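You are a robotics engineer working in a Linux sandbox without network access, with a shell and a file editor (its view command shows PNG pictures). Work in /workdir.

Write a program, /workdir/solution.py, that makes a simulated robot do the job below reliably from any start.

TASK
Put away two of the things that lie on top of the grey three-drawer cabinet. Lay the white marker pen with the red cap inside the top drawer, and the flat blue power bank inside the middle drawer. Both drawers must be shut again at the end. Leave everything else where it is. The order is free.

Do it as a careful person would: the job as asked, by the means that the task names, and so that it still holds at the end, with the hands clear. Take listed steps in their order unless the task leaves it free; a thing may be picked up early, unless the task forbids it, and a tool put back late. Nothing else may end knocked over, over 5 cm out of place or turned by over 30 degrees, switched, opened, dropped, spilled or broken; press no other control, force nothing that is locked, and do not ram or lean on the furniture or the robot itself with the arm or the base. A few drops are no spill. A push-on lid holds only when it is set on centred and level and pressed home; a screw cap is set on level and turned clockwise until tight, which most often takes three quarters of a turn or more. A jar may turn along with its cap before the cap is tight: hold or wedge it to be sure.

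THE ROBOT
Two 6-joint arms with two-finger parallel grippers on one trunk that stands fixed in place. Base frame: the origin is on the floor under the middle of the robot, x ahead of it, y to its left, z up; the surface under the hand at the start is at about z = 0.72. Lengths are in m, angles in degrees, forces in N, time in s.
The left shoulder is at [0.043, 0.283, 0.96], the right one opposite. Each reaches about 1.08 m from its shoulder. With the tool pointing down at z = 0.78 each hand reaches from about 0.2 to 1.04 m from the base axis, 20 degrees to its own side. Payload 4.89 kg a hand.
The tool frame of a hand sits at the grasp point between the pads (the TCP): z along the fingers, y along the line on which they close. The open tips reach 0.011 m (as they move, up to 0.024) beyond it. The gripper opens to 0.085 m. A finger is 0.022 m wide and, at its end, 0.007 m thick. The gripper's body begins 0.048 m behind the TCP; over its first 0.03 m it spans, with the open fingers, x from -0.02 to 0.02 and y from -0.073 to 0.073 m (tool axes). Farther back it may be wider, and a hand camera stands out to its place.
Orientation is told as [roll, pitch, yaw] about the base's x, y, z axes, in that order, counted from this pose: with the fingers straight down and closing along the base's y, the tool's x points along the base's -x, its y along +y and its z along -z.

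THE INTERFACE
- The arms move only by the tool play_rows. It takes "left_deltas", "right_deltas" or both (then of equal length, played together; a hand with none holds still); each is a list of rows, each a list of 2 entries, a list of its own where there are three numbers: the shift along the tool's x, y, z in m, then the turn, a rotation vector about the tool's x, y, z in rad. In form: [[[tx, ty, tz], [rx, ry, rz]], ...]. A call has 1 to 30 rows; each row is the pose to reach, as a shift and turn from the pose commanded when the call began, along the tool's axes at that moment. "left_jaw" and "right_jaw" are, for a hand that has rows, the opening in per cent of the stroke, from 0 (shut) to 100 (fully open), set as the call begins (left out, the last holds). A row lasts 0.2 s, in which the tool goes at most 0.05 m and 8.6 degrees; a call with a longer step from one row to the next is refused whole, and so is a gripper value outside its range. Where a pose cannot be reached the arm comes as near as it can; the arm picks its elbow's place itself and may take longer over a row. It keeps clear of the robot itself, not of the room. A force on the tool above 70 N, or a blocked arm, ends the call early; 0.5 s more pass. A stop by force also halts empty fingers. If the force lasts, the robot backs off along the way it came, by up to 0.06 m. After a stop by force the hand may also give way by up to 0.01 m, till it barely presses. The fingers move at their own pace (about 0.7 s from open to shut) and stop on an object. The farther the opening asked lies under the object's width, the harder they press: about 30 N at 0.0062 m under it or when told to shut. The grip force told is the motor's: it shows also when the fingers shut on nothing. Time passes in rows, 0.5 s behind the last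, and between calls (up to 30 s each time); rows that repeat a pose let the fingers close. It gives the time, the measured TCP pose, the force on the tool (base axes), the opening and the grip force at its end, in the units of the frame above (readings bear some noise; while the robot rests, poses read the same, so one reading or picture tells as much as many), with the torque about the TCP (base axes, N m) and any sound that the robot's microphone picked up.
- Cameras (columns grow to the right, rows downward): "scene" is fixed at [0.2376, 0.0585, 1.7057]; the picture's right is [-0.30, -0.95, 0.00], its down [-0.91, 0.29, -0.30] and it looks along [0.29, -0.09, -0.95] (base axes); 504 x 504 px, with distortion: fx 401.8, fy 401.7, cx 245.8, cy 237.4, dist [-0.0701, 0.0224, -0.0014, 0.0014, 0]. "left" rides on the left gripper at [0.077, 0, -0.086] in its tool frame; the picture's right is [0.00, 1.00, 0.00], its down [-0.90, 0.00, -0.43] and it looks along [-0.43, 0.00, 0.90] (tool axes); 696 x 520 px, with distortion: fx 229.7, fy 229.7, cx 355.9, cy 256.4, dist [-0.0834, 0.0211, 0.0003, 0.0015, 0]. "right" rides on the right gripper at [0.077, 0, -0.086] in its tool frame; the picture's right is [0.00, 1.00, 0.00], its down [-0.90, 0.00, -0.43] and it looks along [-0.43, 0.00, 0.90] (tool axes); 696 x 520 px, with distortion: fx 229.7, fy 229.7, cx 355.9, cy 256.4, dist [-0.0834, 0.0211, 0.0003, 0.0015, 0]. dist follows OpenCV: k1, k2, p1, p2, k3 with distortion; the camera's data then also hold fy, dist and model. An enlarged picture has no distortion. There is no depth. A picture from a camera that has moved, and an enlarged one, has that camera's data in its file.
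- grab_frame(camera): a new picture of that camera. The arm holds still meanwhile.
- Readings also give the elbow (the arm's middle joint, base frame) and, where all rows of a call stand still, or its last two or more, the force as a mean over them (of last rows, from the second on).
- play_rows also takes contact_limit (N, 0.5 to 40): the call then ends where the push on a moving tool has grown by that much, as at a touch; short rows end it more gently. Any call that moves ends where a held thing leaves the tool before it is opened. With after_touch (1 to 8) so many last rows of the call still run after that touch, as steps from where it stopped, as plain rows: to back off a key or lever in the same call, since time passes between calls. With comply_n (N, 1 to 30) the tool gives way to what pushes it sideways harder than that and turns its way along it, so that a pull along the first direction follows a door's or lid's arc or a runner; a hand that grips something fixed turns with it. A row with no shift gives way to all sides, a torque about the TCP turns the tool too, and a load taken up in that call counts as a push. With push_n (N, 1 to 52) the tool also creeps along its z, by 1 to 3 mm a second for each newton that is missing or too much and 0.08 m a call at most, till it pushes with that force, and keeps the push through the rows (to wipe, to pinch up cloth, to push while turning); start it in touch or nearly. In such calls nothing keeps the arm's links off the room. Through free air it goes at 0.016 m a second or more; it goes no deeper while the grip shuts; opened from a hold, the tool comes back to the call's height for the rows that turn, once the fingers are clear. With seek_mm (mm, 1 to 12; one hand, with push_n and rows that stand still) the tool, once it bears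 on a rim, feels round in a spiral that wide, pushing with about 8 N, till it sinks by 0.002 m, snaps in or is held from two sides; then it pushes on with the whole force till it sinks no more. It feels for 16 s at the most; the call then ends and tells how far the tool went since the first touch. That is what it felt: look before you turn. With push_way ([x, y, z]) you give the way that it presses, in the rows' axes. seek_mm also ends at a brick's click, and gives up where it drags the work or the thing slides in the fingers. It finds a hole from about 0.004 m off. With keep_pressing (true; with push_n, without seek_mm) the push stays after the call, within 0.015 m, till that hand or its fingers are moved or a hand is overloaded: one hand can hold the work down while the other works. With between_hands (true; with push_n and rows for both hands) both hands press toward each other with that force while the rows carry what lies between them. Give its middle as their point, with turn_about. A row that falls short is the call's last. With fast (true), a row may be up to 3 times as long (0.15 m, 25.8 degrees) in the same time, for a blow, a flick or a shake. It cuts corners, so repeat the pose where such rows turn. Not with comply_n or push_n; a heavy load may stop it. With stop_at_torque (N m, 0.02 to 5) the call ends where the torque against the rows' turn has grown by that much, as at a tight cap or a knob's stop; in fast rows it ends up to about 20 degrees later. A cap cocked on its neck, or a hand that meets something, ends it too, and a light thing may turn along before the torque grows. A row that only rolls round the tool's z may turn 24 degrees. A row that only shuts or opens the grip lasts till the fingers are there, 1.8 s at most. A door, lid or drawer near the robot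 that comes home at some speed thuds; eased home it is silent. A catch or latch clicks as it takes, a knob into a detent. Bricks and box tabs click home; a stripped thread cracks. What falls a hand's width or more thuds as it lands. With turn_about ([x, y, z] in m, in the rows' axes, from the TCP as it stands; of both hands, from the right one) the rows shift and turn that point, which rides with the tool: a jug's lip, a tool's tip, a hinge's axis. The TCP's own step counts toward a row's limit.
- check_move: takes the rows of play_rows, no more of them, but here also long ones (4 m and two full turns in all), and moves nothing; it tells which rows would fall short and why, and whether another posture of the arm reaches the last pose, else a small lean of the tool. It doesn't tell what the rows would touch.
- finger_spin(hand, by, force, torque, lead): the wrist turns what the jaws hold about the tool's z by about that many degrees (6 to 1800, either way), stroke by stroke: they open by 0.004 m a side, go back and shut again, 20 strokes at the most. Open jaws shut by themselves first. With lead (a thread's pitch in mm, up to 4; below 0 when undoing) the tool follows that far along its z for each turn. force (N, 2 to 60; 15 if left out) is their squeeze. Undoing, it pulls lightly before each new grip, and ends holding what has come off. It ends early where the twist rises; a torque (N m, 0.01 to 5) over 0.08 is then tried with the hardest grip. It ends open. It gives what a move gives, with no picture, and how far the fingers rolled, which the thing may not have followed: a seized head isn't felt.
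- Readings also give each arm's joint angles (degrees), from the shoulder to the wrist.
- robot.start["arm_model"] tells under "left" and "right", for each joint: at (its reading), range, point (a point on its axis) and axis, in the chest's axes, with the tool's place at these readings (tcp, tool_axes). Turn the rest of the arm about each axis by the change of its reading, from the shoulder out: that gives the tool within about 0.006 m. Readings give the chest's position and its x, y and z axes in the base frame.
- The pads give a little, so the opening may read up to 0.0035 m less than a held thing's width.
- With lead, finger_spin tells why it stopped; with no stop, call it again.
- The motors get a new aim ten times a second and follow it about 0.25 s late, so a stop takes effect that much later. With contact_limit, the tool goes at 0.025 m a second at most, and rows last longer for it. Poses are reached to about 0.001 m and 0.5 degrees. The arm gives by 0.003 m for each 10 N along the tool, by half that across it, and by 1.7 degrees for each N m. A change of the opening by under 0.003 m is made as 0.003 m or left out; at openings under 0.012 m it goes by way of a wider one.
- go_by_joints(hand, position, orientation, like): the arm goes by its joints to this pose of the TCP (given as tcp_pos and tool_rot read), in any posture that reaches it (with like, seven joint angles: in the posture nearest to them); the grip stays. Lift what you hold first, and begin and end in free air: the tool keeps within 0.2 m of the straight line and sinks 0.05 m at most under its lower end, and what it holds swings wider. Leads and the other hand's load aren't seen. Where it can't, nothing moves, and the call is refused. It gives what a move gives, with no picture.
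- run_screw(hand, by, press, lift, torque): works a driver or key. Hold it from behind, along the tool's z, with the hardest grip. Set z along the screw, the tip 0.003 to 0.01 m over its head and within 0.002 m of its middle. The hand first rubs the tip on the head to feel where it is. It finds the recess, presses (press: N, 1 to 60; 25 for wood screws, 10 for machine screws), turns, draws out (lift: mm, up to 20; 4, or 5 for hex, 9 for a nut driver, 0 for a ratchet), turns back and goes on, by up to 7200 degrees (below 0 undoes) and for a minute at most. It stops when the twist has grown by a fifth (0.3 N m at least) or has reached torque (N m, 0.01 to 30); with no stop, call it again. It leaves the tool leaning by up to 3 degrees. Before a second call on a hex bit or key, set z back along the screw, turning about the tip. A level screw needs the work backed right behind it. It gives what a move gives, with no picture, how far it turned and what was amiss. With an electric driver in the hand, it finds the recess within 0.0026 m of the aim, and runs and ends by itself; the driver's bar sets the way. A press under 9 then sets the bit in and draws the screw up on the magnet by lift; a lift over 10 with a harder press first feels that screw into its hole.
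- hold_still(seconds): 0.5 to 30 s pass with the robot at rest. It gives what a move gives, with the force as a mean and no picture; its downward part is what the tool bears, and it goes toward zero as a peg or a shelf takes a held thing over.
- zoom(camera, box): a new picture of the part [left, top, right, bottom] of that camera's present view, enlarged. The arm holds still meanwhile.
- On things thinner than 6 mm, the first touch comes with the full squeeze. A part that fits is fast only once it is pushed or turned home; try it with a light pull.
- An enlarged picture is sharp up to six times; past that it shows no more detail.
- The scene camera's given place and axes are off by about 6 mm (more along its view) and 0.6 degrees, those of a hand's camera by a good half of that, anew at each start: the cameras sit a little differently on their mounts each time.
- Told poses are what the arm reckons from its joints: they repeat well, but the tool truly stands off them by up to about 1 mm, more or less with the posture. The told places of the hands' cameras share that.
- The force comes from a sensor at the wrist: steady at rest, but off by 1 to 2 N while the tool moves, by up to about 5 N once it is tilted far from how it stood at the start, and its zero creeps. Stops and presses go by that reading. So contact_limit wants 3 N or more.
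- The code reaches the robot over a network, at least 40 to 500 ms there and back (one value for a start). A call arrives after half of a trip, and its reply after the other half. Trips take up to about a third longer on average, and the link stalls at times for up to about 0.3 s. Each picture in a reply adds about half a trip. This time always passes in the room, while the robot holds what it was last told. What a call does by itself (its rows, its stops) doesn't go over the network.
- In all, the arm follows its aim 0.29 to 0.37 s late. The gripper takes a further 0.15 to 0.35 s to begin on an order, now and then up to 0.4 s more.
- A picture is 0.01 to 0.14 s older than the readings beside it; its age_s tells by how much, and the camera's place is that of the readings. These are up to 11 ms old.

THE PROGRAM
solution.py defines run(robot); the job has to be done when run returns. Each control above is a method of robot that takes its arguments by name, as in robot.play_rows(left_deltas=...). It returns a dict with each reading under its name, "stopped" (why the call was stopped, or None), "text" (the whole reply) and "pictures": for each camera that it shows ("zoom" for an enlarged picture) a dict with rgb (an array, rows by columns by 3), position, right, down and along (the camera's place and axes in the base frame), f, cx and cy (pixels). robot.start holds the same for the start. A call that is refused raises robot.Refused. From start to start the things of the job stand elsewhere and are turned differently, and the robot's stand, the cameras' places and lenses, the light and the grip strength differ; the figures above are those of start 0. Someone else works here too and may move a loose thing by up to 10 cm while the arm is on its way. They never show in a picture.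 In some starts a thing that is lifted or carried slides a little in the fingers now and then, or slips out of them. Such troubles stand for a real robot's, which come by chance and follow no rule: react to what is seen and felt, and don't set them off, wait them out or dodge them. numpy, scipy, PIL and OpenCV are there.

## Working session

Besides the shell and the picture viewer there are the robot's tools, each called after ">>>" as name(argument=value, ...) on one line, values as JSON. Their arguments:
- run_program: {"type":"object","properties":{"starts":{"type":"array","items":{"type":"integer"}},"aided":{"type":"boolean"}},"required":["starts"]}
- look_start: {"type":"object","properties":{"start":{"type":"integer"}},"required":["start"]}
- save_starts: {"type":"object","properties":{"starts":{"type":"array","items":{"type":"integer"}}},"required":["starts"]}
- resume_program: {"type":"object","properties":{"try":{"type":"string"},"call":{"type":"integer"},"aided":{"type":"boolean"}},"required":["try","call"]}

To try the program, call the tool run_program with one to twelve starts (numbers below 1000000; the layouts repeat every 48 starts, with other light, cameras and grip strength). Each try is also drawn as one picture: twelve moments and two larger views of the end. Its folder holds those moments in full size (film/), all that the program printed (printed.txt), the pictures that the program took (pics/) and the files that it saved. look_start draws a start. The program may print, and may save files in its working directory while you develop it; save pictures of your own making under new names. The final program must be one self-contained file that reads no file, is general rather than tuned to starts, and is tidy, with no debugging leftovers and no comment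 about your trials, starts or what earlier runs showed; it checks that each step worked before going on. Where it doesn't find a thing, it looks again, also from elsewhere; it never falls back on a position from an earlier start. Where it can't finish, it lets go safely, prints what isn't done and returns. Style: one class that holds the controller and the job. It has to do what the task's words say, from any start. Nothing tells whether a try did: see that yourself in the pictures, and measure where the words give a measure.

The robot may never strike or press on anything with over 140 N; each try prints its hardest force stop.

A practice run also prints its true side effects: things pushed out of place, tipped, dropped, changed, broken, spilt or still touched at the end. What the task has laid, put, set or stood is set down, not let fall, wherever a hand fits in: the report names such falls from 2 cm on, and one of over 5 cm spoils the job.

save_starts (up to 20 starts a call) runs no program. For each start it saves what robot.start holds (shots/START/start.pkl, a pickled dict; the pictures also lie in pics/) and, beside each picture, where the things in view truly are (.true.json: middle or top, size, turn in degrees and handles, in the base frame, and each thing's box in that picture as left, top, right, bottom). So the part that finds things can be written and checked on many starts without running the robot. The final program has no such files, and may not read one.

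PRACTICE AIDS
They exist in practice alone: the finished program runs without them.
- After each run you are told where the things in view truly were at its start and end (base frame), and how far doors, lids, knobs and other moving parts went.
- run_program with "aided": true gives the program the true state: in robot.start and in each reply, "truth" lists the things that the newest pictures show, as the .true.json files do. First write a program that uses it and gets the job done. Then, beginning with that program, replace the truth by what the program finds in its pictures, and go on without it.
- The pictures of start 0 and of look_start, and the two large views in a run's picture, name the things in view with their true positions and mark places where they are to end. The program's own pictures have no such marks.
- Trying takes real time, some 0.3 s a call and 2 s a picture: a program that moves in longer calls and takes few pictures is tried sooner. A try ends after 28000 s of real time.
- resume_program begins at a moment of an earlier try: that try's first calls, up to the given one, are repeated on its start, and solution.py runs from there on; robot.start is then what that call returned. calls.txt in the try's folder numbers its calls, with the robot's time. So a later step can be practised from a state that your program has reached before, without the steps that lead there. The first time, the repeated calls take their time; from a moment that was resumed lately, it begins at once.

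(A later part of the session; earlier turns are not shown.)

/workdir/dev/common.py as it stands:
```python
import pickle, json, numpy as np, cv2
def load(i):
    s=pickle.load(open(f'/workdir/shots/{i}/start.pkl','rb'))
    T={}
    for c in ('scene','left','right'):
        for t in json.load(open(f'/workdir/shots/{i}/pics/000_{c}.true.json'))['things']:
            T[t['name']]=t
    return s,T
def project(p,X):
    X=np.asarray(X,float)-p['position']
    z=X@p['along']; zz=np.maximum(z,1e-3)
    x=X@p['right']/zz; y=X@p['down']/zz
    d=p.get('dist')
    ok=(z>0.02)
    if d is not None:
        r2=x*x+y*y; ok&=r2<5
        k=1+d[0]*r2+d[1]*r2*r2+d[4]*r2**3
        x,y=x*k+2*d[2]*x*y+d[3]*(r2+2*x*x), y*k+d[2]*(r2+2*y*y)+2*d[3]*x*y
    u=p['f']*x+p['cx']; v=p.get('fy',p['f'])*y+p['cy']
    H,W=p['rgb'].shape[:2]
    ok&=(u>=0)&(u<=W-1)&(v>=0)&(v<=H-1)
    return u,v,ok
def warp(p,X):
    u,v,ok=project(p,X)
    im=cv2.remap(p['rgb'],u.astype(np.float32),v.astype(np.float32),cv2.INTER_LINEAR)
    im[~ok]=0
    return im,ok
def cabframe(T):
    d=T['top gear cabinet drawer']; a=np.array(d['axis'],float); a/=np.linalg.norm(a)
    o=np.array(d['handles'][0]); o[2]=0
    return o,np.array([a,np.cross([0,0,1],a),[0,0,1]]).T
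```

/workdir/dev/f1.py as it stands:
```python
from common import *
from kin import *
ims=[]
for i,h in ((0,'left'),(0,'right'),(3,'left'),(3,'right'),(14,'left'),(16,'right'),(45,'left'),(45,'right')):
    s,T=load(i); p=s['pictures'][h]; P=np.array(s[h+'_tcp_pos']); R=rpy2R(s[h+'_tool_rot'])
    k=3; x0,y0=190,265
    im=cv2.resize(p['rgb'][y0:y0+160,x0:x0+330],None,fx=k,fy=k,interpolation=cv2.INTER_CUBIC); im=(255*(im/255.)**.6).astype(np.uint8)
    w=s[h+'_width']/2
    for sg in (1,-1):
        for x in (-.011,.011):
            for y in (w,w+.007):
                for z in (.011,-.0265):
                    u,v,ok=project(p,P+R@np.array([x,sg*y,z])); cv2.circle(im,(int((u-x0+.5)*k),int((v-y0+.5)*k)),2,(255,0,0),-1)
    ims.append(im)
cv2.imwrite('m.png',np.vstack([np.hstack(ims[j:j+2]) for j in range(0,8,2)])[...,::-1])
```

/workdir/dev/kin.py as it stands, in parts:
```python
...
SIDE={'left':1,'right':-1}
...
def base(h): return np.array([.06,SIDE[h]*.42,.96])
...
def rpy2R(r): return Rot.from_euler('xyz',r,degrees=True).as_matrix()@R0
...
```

View /workdir/dev/m.png

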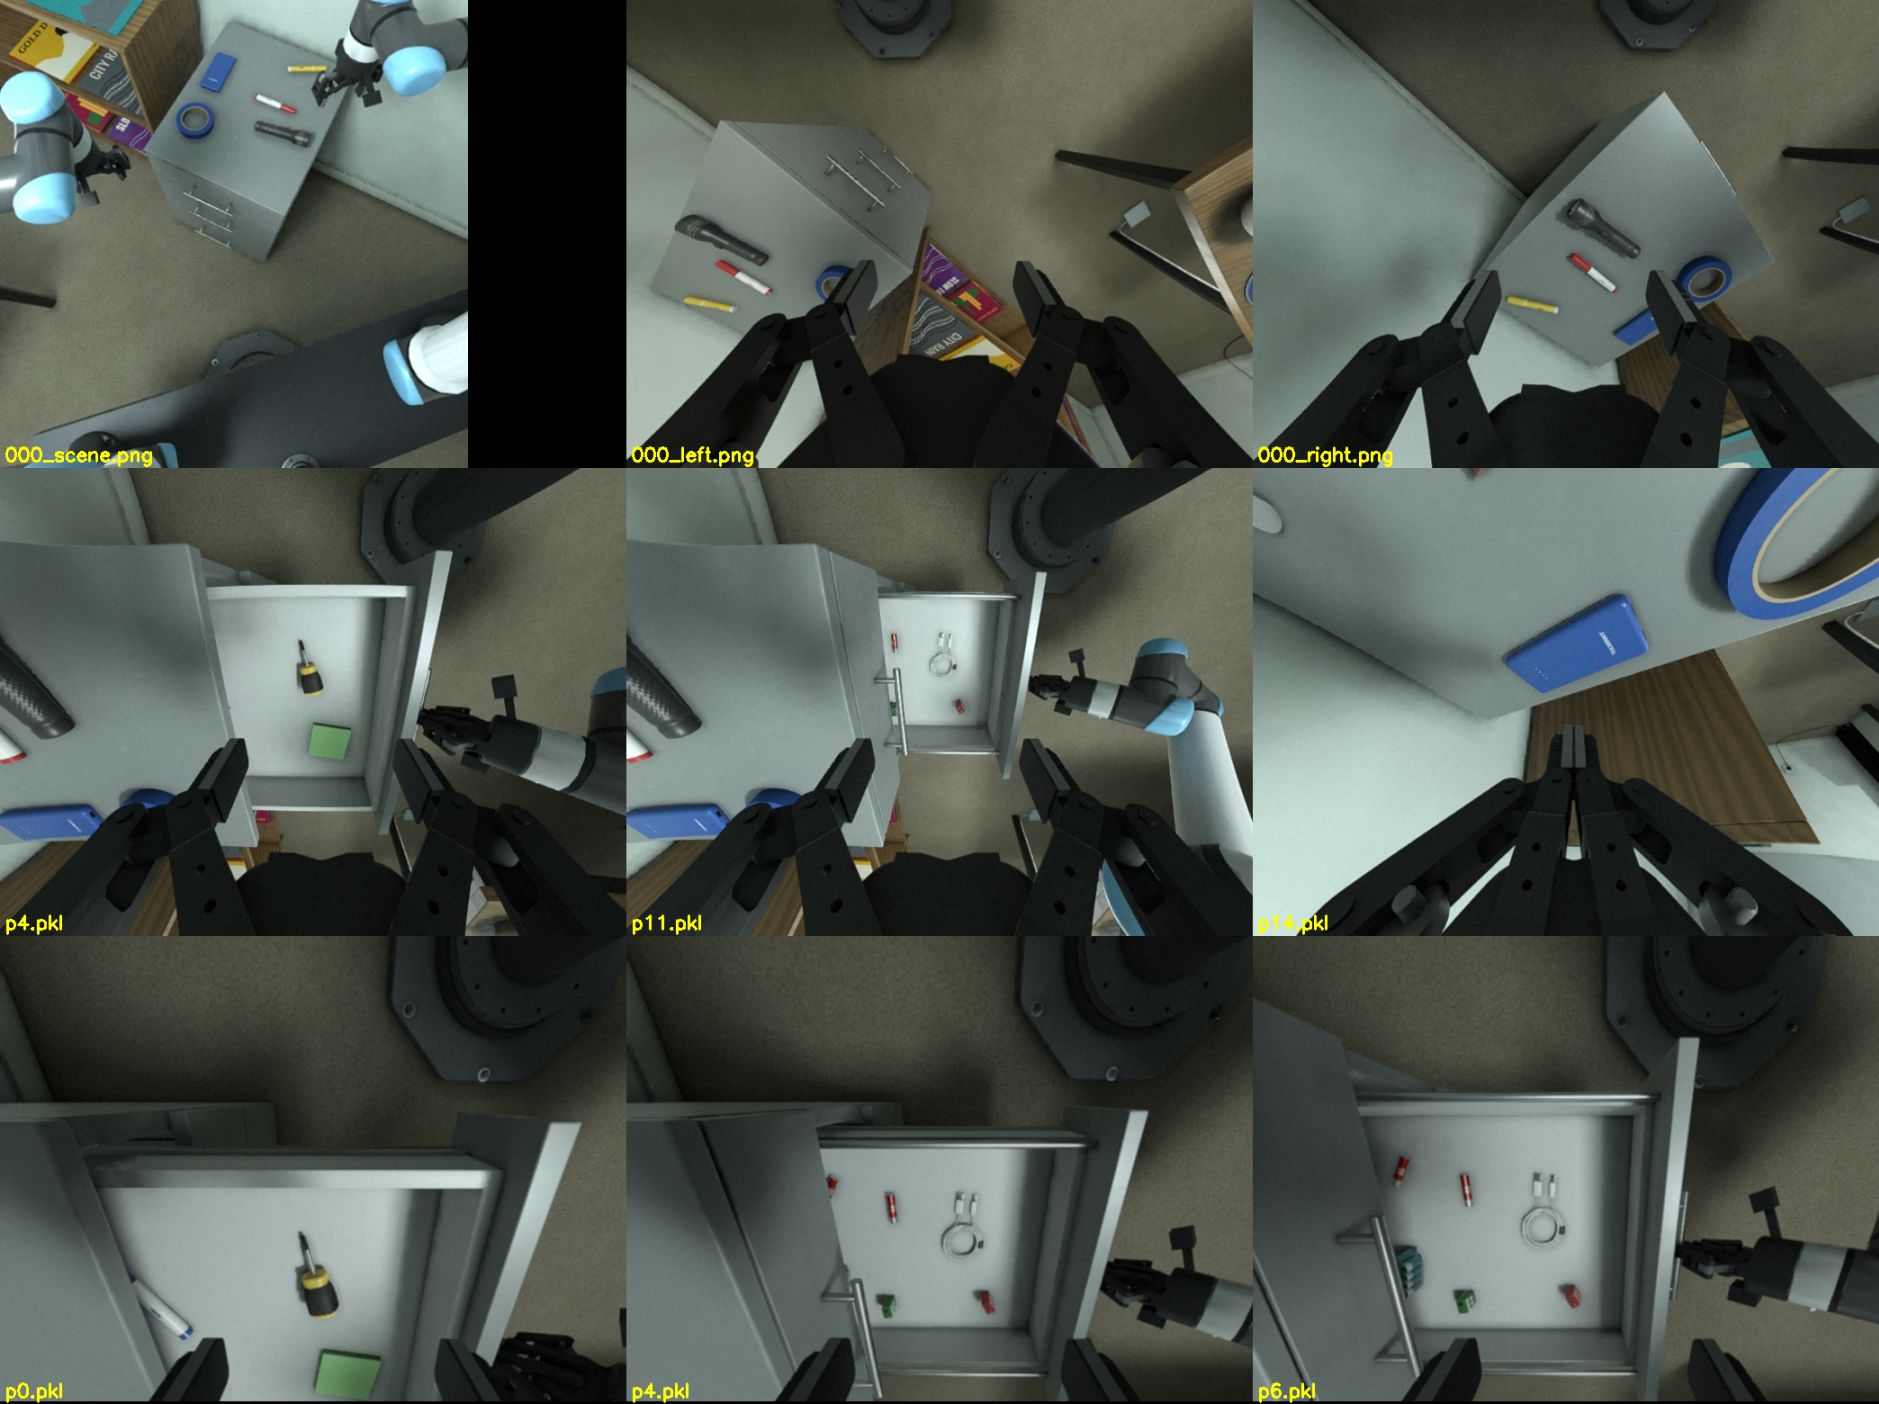

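```bash
cd /workdir/dev; cat > tab.py <<'E'
from common import *
from kin import *
for i in range(48):
    s,T=load(i); o,R=cabframe(T); ty=np.degrees(np.arctan2(R[1,0],R[0,0]))
    L=f'{i:2d} yaw {ty:4.0f} o({o[0]:.2f},{o[1]:5.2f}) BL{np.round((base("left")-o)@R,2)[:2]} BR{np.round((base("right")-o)@R,2)[:2]}'
    for n in ('marker pen','power bank','torch','masking tape','highlighter'):
        if n in T:
            c=(np.array(T[n]['centre'])-o)@R; y=(T[n]['yaw']-ty+(90 if n=='power bank' else 0)+90)%180-90
            L+=f' {n[:3]}({c[0]:.2f},{c[1]:5.2f},{y:3.0f})'
            if n in('marker pen','power bank'): L+='['+','.join(f'{np.linalg.norm((np.array(T[n]["centre"])-base(h))[:2]):.2f}' for h in SIDE)+']'
    print(L)
E
python3 tab.py
```

```text
 0 yaw  135 o(0.63, 0.00) BL[0.7  0.11] BR[0.11 0.7 ] mar(-0.35, 0.05,-89)[1.05,0.79] pow(-0.38,-0.16,  3)[1.11,0.99] tor(-0.26, 0.12,-84) hig(-0.52, 0.09,-62)
 1 yaw  135 o(0.56, 0.00) BL[0.65 0.06] BR[0.06 0.65] mar(-0.35, 0.02,-72)[1.00,0.75] pow(-0.51,-0.12,-90)[1.18,0.97] tor(-0.20, 0.08,-84) mas(-0.18,-0.13, 89) hig(-0.46, 0.06,-62)
 2 yaw  135 o(0.63,-0.07) BL[0.75 0.06] BR[0.16 0.65] mar(-0.08,-0.12,-86)[0.85,0.81] pow(-0.35,-0.03, 80)[1.11,0.85] tor(-0.20, 0.06,-84) mas(-0.19,-0.13, 89) hig(-0.46, 0.04,-62)
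 3 yaw  135 o(0.56, 0.07) BL[0.6  0.11] BR[0.01 0.7 ] mar(-0.30, 0.07,-72)[0.90,0.70] pow(-0.53,-0.16, 64)[1.17,1.02] tor(-0.15, 0.12,-84) mas(-0.19,-0.13, 89) hig(-0.40, 0.09,-62)
 4 yaw  135 o(0.60, 0.04) BL[0.65 0.11] BR[0.06 0.7 ] mar(-0.16, 0.09,-34)[0.81,0.65] pow(-0.35,-0.10,-26)[1.03,0.90] tor(-0.27, 0.12,-84) mas(-0.19,-0.13, 89)
 5 yaw  135 o(0.63, 0.00) BL[0.7  0.11] BR[0.11 0.7 ] mar(-0.29, 0.16, 70)[0.99,0.67] pow(-0.36,-0.06,-48)[1.08,0.90] tor(-0.17, 0.12,-84) hig(-0.42, 0.09,-62)
 6 yaw  135 o(0.60, 0.04) BL[0.65 0.11] BR[0.06 0.7 ] mar(-0.13,-0.03,  6)[0.79,0.76] pow(-0.39,-0.03, 55)[1.05,0.86] tor(-0.26, 0.12,-84) mas(-0.19,-0.13, 89) hig(-0.51, 0.09,-62)
 7 yaw  135 o(0.63, 0.00) BL[0.7  0.11] BR[0.11 0.7 ] mar(-0.54,-0.12,-88)[1.26,1.05] pow(-0.42,-0.12, 89)[1.14,0.98] tor(-0.30, 0.12,-84) mas(-0.19,-0.13, 89) hig(-0.56, 0.09,-62)
 8 yaw  135 o(0.60,-0.03) BL[0.7  0.06] BR[0.11 0.65] mar(-0.29, 0.10,-75)[1.00,0.69] pow(-0.50,-0.16, -9)[1.22,1.01] tor(-0.14, 0.12,-84) mas(-0.19,-0.13, 89) hig(-0.40, 0.09,-62)
 9 yaw  135 o(0.67, 0.04) BL[0.7  0.16] BR[0.11 0.75] mar(-0.23, 0.09, 85)[0.93,0.74] pow(-0.32,-0.13, 84)[1.07,0.99] tor(-0.29, 0.12,-84) mas(-0.18,-0.13, 89) hig(-0.54, 0.09,-62)
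10 yaw  135 o(0.60, 0.04) BL[0.65 0.11] BR[0.06 0.7 ] mar(-0.22, 0.15, 80)[0.87,0.62] pow(-0.49,-0.14,-62)[1.17,1.00] tor(-0.12, 0.12,-84) mas(-0.19,-0.13, 89) hig(-0.38, 0.09,-62)
11 yaw  135 o(0.60,-0.03) BL[0.7  0.06] BR[0.11 0.65] mar(-0.33,-0.12, -6)[1.05,0.89] pow(-0.50,-0.11, 30)[1.22,0.98] tor(-0.16, 0.12,-84) mas(-0.19,-0.13, 89) hig(-0.41, 0.09,-62)
12 yaw  135 o(0.56, 0.00) BL[0.65 0.06] BR[0.06 0.65] mar(-0.32, 0.19,-17)[0.99,0.60] pow(-0.48,-0.17, 60)[1.15,0.99] tor(-0.20, 0.07,-84) mas(-0.18,-0.13, 89) hig(-0.46, 0.05,-62)
13 yaw  135 o(0.63, 0.00) BL[0.7  0.11] BR[0.11 0.7 ] mar(-0.29,-0.01,-20)[1.00,0.82] pow(-0.37,-0.12,  3)[1.09,0.95] tor(-0.20, 0.15,-84) mas(-0.19,-0.13, 89) hig(-0.46, 0.12,-62)
14 yaw  180 o(0.60, 0.10) BL[ 0.54 -0.32] BR[0.54 0.52] mar(-0.40, 0.11,-62)[1.03,1.03] pow(-0.42,-0.11,-26)[0.97,1.14] tor(-0.28, 0.12,-84) mas(-0.19,-0.13, 89)
15 yaw  135 o(0.60, 0.04) BL[0.65 0.11] BR[0.06 0.7 ] mar(-0.30, 0.09,-73)[0.95,0.71] pow(-0.39,-0.16,-45)[1.08,0.98] tor(-0.20, 0.07,-84) mas(-0.19,-0.13, 89) hig(-0.46, 0.04,-62)
16 yaw  180 o(0.65, 0.25) BL[ 0.59 -0.17] BR[0.59 0.67] mar(-0.43,-0.01,-50)[1.03,1.22] pow(-0.47,-0.15, 85)[1.06,1.34] mas(-0.18,-0.13, 89)
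17 yaw  135 o(0.60, 0.04) BL[0.65 0.11] BR[0.06 0.7 ] mar(-0.21, 0.04,-78)[0.87,0.72] pow(-0.38,-0.02,  5)[1.04,0.85] tor(-0.14, 0.12,-84) mas(-0.19,-0.13, 89) hig(-0.39, 0.09,-62)
18 yaw  135 o(0.70, 0.00) BL[0.75 0.16] BR[0.16 0.75] mar(-0.26, 0.05,-48)[1.02,0.82] pow(-0.43,-0.03,-13)[1.20,0.98] tor(-0.13, 0.12,-84) hig(-0.38, 0.09,-62)
19 yaw  135 o(0.56,-0.14) BL[ 0.75 -0.04] BR[0.16 0.56] mar(-0.38, 0.08,-29)[1.14,0.72] pow(-0.51,-0.15, 74)[1.27,0.98] tor(-0.26, 0.12,-84) mas(-0.19,-0.13, 89) hig(-0.51, 0.09,-62)
20 yaw  135 o(0.56, 0.07) BL[0.6  0.11] BR[0.01 0.7 ] mar(-0.27, 0.14,-52)[0.87,0.63] pow(-0.46,-0.16, 52)[1.09,0.98] tor(-0.12, 0.12,-84) mas(-0.19,-0.13, 89) hig(-0.37, 0.09,-62)
21 yaw  135 o(0.70, 0.00) BL[0.75 0.16] BR[0.16 0.75] mar(-0.49,-0.01,-76)[1.26,1.00] pow(-0.39,-0.07,-68)[1.16,0.98] tor(-0.16, 0.12,-84) mas(-0.19,-0.13, 89) hig(-0.41, 0.09,-62)
22 yaw  135 o(0.70, 0.00) BL[0.75 0.16] BR[0.16 0.75] mar(-0.29,-0.01, 19)[1.06,0.89] pow(-0.39,-0.14, -9)[1.18,1.05] tor(-0.23, 0.12,-84) mas(-0.19,-0.13, 89) hig(-0.49, 0.09,-62)
23 yaw  135 o(0.63,-0.07) BL[0.75 0.06] BR[0.16 0.65] mar(-0.35,-0.02, 20)[1.11,0.85] pow(-0.53,-0.07, 62)[1.29,1.00] tor(-0.12, 0.12,-84) mas(-0.19,-0.13, 89) hig(-0.38, 0.09,-62)
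24 yaw  135 o(0.63, 0.00) BL[0.7  0.11] BR[0.11 0.7 ] mar(-0.29,-0.02,  5)[1.00,0.83] pow(-0.39,-0.17,-20)[1.12,1.00] tor(-0.15, 0.12,-84) mas(-0.19,-0.13, 89) hig(-0.41, 0.09,-62)
25 yaw  180 o(0.60, 0.10) BL[ 0.54 -0.32] BR[0.54 0.52] mar(-0.43,-0.15, 86)[0.98,1.17] pow(-0.33, 0.13,-15)[0.97,0.95] tor(-0.20, 0.15,-84) mas(-0.19,-0.13, 89)
26 yaw  180 o(0.65, 0.15) BL[ 0.59 -0.27] BR[0.59 0.57] mar(-0.44,-0.03,  1)[1.05,1.18] pow(-0.41,-0.12,-13)[1.01,1.21] mas(-0.18,-0.13, 89)
27 yaw  135 o(0.60,-0.03) BL[0.7  0.06] BR[0.11 0.65] mar(-0.22, 0.03,-87)[0.92,0.70] pow(-0.34,-0.15, -6)[1.07,0.92] tor(-0.30, 0.12,-84) mas(-0.19,-0.13, 89)
28 yaw  135 o(0.60, 0.04) BL[0.65 0.11] BR[0.06 0.7 ] mar(-0.36, 0.12,-40)[1.01,0.72] pow(-0.53,-0.16,-65)[1.21,1.04] tor(-0.26, 0.12,-84) mas(-0.19,-0.13, 89) hig(-0.52, 0.09,-62)
29 yaw  135 o(0.63,-0.28) BL[ 0.9  -0.09] BR[0.31 0.5 ] mar(-0.39, 0.11,-83)[1.31,0.80] pow(-0.37,-0.12, 23)[1.27,0.92] tor(-0.25, 0.12,-84)
30 yaw  135 o(0.60, 0.04) BL[0.65 0.11] BR[0.06 0.7 ] mar(-0.27, 0.03, 23)[0.93,0.75] pow(-0.43,-0.07,  0)[1.10,0.92] tor(-0.13, 0.12,-84) mas(-0.19,-0.13, 89) hig(-0.39, 0.09,-62)
31 yaw  135 o(0.63, 0.00) BL[0.7  0.11] BR[0.11 0.7 ] mar(-0.28, 0.18,-43)[0.99,0.66] pow(-0.49,-0.10, -3)[1.22,1.01] tor(-0.17, 0.12,-84) mas(-0.19,-0.13, 89) hig(-0.42, 0.09,-62)
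32 yaw  135 o(0.67,-0.03) BL[0.75 0.11] BR[0.16 0.7 ] mar(-0.31,-0.11, 51)[1.08,0.94] pow(-0.43, 0.06, 84)[1.18,0.87] tor(-0.27, 0.12,-84) mas(-0.19,-0.13, 89) hig(-0.52, 0.09,-62)
33 yaw  180 o(0.60, 0.10) BL[ 0.54 -0.32] BR[0.54 0.52] mar(-0.41, 0.02,-13)[1.01,1.07] pow(-0.43,-0.15,  1)[0.98,1.18] tor(-0.29, 0.12,-84) mas(-0.19,-0.13, 89)
34 yaw  135 o(0.63, 0.00) BL[0.7  0.11] BR[0.11 0.7 ] mar(-0.36,-0.08,-20)[1.08,0.92] pow(-0.48,-0.17,  2)[1.21,1.05] tor(-0.26, 0.12,-84) mas(-0.19,-0.13, 89) hig(-0.51, 0.09,-62)
35 yaw  135 o(0.63, 0.00) BL[0.7  0.11] BR[0.11 0.7 ] mar(-0.36, 0.10,-62)[1.06,0.76] pow(-0.34,-0.14,-27)[1.07,0.96] tor(-0.24, 0.12,-84) mas(-0.19,-0.13, 89) hig(-0.50, 0.09,-62)
36 yaw  135 o(0.60, 0.04) BL[0.65 0.11] BR[0.06 0.7 ] mar(-0.32, 0.06, 67)[0.97,0.74] pow(-0.45,-0.11,-80)[1.12,0.96] tor(-0.16, 0.12,-84) mas(-0.19,-0.13, 89) hig(-0.41, 0.09,-62)
37 yaw  135 o(0.56,-0.07) BL[0.7  0.01] BR[0.11 0.6 ] mar(-0.29, 0.13, 71)[1.00,0.62] pow(-0.48,-0.13, 36)[1.19,0.94] tor(-0.20, 0.07,-84) mas(-0.18,-0.13, 89) hig(-0.46, 0.05,-62)
38 yaw  135 o(0.60,-0.03) BL[0.7  0.06] BR[0.11 0.65] mar(-0.19,-0.02,-14)[0.89,0.73] pow(-0.52,-0.18,-82)[1.24,1.04] tor(-0.26, 0.12,-84) mas(-0.19,-0.13, 89)
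39 yaw  135 o(0.60,-0.03) BL[0.7  0.06] BR[0.11 0.65] mar(-0.15,-0.02, -2)[0.85,0.73] pow(-0.48,-0.15,-84)[1.20,0.99] tor(-0.23, 0.12,-84) mas(-0.19,-0.13, 89) hig(-0.49, 0.09,-62)
40 yaw  135 o(0.63,-0.07) BL[0.75 0.06] BR[0.16 0.65] mar(-0.10, 0.01,-56)[0.86,0.69] pow(-0.48,-0.09,-33)[1.24,0.98] tor(-0.20, 0.15,-84) mas(-0.19,-0.13, 89) hig(-0.46, 0.12,-62)
41 yaw  135 o(0.63, 0.00) BL[0.7  0.11] BR[0.11 0.7 ] mar(-0.32, 0.09, 89)[1.03,0.75] pow(-0.39,-0.15,-73)[1.12,0.99] tor(-0.24, 0.12,-84) mas(-0.19,-0.13, 89) hig(-0.50, 0.09,-62)
42 yaw  135 o(0.56, 0.00) BL[0.65 0.06] BR[0.06 0.65] mar(-0.37, 0.03, 63)[1.03,0.76] pow(-0.51,-0.15, 89)[1.18,0.98] tor(-0.27, 0.12,-84) mas(-0.18,-0.13, 89)
43 yaw  135 o(0.63,-0.07) BL[0.75 0.06] BR[0.16 0.65] mar(-0.30, 0.01,-61)[1.05,0.79] pow(-0.43,-0.17, 49)[1.21,1.01] tor(-0.20, 0.08,-84)
44 yaw  135 o(0.63, 0.00) BL[0.7  0.11] BR[0.11 0.7 ] mar(-0.36, 0.09,-40)[1.06,0.77] pow(-0.38,-0.19, 17)[1.13,1.02] tor(-0.25, 0.12,-84)
45 yaw   90 o(0.50,-0.40) BL[0.82 0.44] BR[-0.02  0.44] mar(-0.50,-0.06,  6)[1.41,0.69] pow(-0.28,-0.02,  0)[1.19,0.53] tor(-0.20, 0.17,-84) mas(-0.18,-0.13, 89) hig(-0.46, 0.14,-62)
46 yaw  135 o(0.56,-0.07) BL[0.7  0.01] BR[0.11 0.61] mar(-0.40,-0.13, 42)[1.11,0.90] pow(-0.54,-0.17,-78)[1.25,1.01] tor(-0.20, 0.06,-84) mas(-0.19,-0.13, 89) hig(-0.46, 0.04,-62)
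47 yaw  135 o(0.67, 0.04) BL[0.7  0.16] BR[0.11 0.75] mar(-0.31, 0.11, 85)[1.01,0.77] pow(-0.49,-0.04, 63)[1.21,1.00] tor(-0.20, 0.17,-84)
```

```bash
cd /workdir/dev; cat > mount.py <<'E'
from common import *
from kin import *
np.set_printoptions(precision=4,suppress=True,linewidth=200)
for i in (0,1,2,3,14,45):
    s,T=load(i)
    for h in SIDE:
        p=s['pictures'][h]; P=np.array(s[h+'_tcp_pos']); R=rpy2R(s[h+'_tool_rot'])
        C=np.array([p['right'],p['down'],p['along']]).T
        print(i,h,(p['position']-P)@R,(R.T@C).T.ravel(),p['f'],p['cx'],p['cy'],p['dist'],s[h+'_width'])
    print(s['chest position'], s['chest axes'])
print(s['arm_model'])
print([k for k in s])
E
python3 mount.py; python3 f1.py
```

```text
0 left [ 0.0773 -0.0006 -0.0863] [ 0.001   1.     -0.0018 -0.9032  0.0002 -0.4292 -0.4292  0.002   0.9032] 229.7 355.9 256.4 [-0.0834  0.0211  0.0003  0.0015  0.    ] 0.0853
0 right [ 0.0763  0.0001 -0.0857] [ 0.0016  1.     -0.002  -0.9032  0.0007 -0.4294 -0.4294  0.0025  0.9032] 229.7 355.9 256.4 [-0.0834  0.0211  0.0003  0.0015  0.    ] 0.0853
[-0.0001, -0.0001, 0.9599] [[1.0, 0.0004, 0.0], [-0.0004, 1.0, 0.0], [0.0, 0.0, 1.0]]
1 left [ 0.0764  0.0007 -0.0861] [ 0.001   1.     -0.0003 -0.9024  0.0007 -0.4309 -0.4309  0.0007  0.9024] 229.7 355.9 256.4 [-0.0834  0.0211  0.0003  0.0015  0.    ] 0.0852
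1 right [ 0.0774 -0.0001 -0.0861] [ 0.0013  1.     -0.001  -0.9022  0.0007 -0.4312 -0.4312  0.0015  0.9022] 229.7 355.9 256.4 [-0.0834  0.0211  0.0003  0.0015  0.    ] 0.0852
[-0.0001, -0.0, 0.9599] [[1.0, 0.0, 0.0], [0.0, 1.0, 0.0], [0.0, 0.0, 1.0]]
2 left [ 0.0767 -0.0004 -0.0862] [-0.001   1.     -0.0006 -0.9026 -0.0012 -0.4305 -0.4305  0.0002  0.9026] 229.7 355.9 256.4 [-0.0834  0.0211  0.0003  0.0015  0.    ] 0.0853
2 right [ 0.0765  0.0003 -0.0856] [-0.0011  1.      0.     -0.9026 -0.001  -0.4304 -0.4304 -0.0005  0.9026] 229.7 355.9 256.4 [-0.0834  0.0211  0.0003  0.0015  0.    ] 0.0853
[0.0, 0.0001, 0.96] [[1.0, 0.0, 0.0], [0.0, 1.0, 0.0], [0.0, 0.0, 1.0]]
3 left [ 0.0763 -0.0006 -0.0863] [ 0.0004  1.      0.0007 -0.9034  0.0005 -0.4288 -0.4288 -0.0006  0.9033] 229.7 355.9 256.4 [-0.0834  0.0211  0.0003  0.0015  0.    ] 0.0851
3 right [ 0.0769  0.0005 -0.0859] [-0.0004  1.      0.0007 -0.9032  0.     -0.429  -0.429  -0.0008  0.9032] 229.7 355.9 256.4 [-0.0834  0.0211  0.0003  0.0015  0.    ] 0.0851
[0.0002, -0.0002, 0.9598] [[1.0, 0.0, 0.0], [0.0, 1.0, 0.0], [0.0, 0.0, 1.0]]
14 left [ 0.0775 -0.0002 -0.0864] [ 0.0002  1.      0.0008 -0.9038  0.0007 -0.4279 -0.4279 -0.0007  0.9038] 229.7 355.9 256.4 [-0.0834  0.0211  0.0003  0.0015  0.    ] 0.0851
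14 right [ 0.076  -0.0004 -0.0856] [ 0.0013  1.      0.0003 -0.9041  0.0014 -0.4272 -0.4272  0.0003  0.9041] 229.7 355.9 256.4 [-0.0834  0.0211  0.0003  0.0015  0.    ] 0.0851
[-0.0001, 0.0001, 0.96] [[1.0, 0.0, 0.0], [0.0, 1.0, 0.0], [0.0, 0.0, 1.0]]
45 left [ 0.0764 -0.0006 -0.0859] [ 0.      1.     -0.0012 -0.9026 -0.0005 -0.4304 -0.4304  0.0011  0.9026] 229.7 355.9 256.4 [-0.0834  0.0211  0.0003  0.0015  0.    ] 0.0851
45 right [ 0.077   0.0011 -0.0858] [-0.0002  1.     -0.0012 -0.9029 -0.0007 -0.4299 -0.4299  0.001   0.9029] 229.7 355.9 256.4 [-0.0834  0.0211  0.0003  0.0015  0.    ] 0.0851
[-0.0, -0.0001, 0.96] [[1.0, 0.0, 0.0], [0.0, 1.0, 0.0], [0.0, 0.0, 1.0]]
{'left': {'at': [35.77, 34.56, 0.0, 78.21, 112.77, 90.01, 35.78], 'range': [[-170.0, 170.0], [-95.0, 112.0], [0.0, 0.0], [2.0, 164.0], [-66.0, 273.0], [-170.0, 170.0], [-175.0, 175.0]], 'point': [[0.06, 0.42, 0.0], [-0.0207, 0.308, 0.0], [-0.0207, 0.308, 0.0], [0.2515, 0.2734, 0.35], [0.5448, 0.0621, 0.1983], [0.4705, -0.041, 0.1983], [0.5517, -0.0994, 0.0983]], 'axis': [[0.0, 0.0, -1.0], [0.5846, 0.8113, 0.0], [0.0, 0.0, 0.0], [0.5846, 0.8113, 0.0], [-0.5846, -0.8113, 0.0], [0.8113, -0.5846, 0.0], [0.0, -0.0001, 1.0]], 'slides': [False, False, False, False, False, False, False], 'tcp': [0.5517, -0.0994, -0.0438], 'tool_axes': [[-1.0, 0.0, 0.0], [0.0, 1.0, 0.0001], [0.0, 0.0001, -1.0]]}, 'right': {'at': [-74.71, -4.32, 0.0, 126.89, 122.57, 90.03, -74.69], 'range': [[-170.0, 170.0], [-95.0, 112.0], [0.0, 0.0], [2.0, 164.0], [-66.0, 273.0], [-170.0, 170.0], [-175.0, 175.0]], 'point': [[0.06, -0.42, 0.0], [0.1931, -0.3836, 0.0], [0.1931, -0.3836, 0.0], [0.0583, -0.3873, 0.4238], [0.1454, -0.706, 0.2128], [0.2679, -0.6725, 0.2128], [0.2943, -0.7689, 0.1128]], 'axis': [[0.0, 0.0, 1.0], [0.9646, 0.2637, 0.0], [0.0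, 0.0, 0.0], [0.9646, 0.2637, 0.0], [-0.9646, -0.2637, 0.0], [-0.2637, 0.9646, -0.0001], [-0.0005, -0.0002, -1.0]], 'slides': [False, False, False, False, False, False, False], 'tcp': [0.2942, -0.769, -0.0293], 'tool_axes': [[-1.0, 0.0003, 0.0005], [0.0003, 1.0, -0.0002], [-0.0005, -0.0002, -1.0]]}}
['stopped', 'text', 'time_s', 'left_tcp_pos', 'left_tool_rot', 'left_contact_force', 'left_ft_torque', 'left_width', 'left_grip_force', 'left_joint angles', 'left_elbow', 'right_tcp_pos', 'right_tool_rot', 'right_contact_force', 'right_ft_torque', 'right_width', 'right_grip_force', 'right_joint angles', 'right_elbow', 'chest position', 'chest axes', 'pictures', 'arm_model']
```

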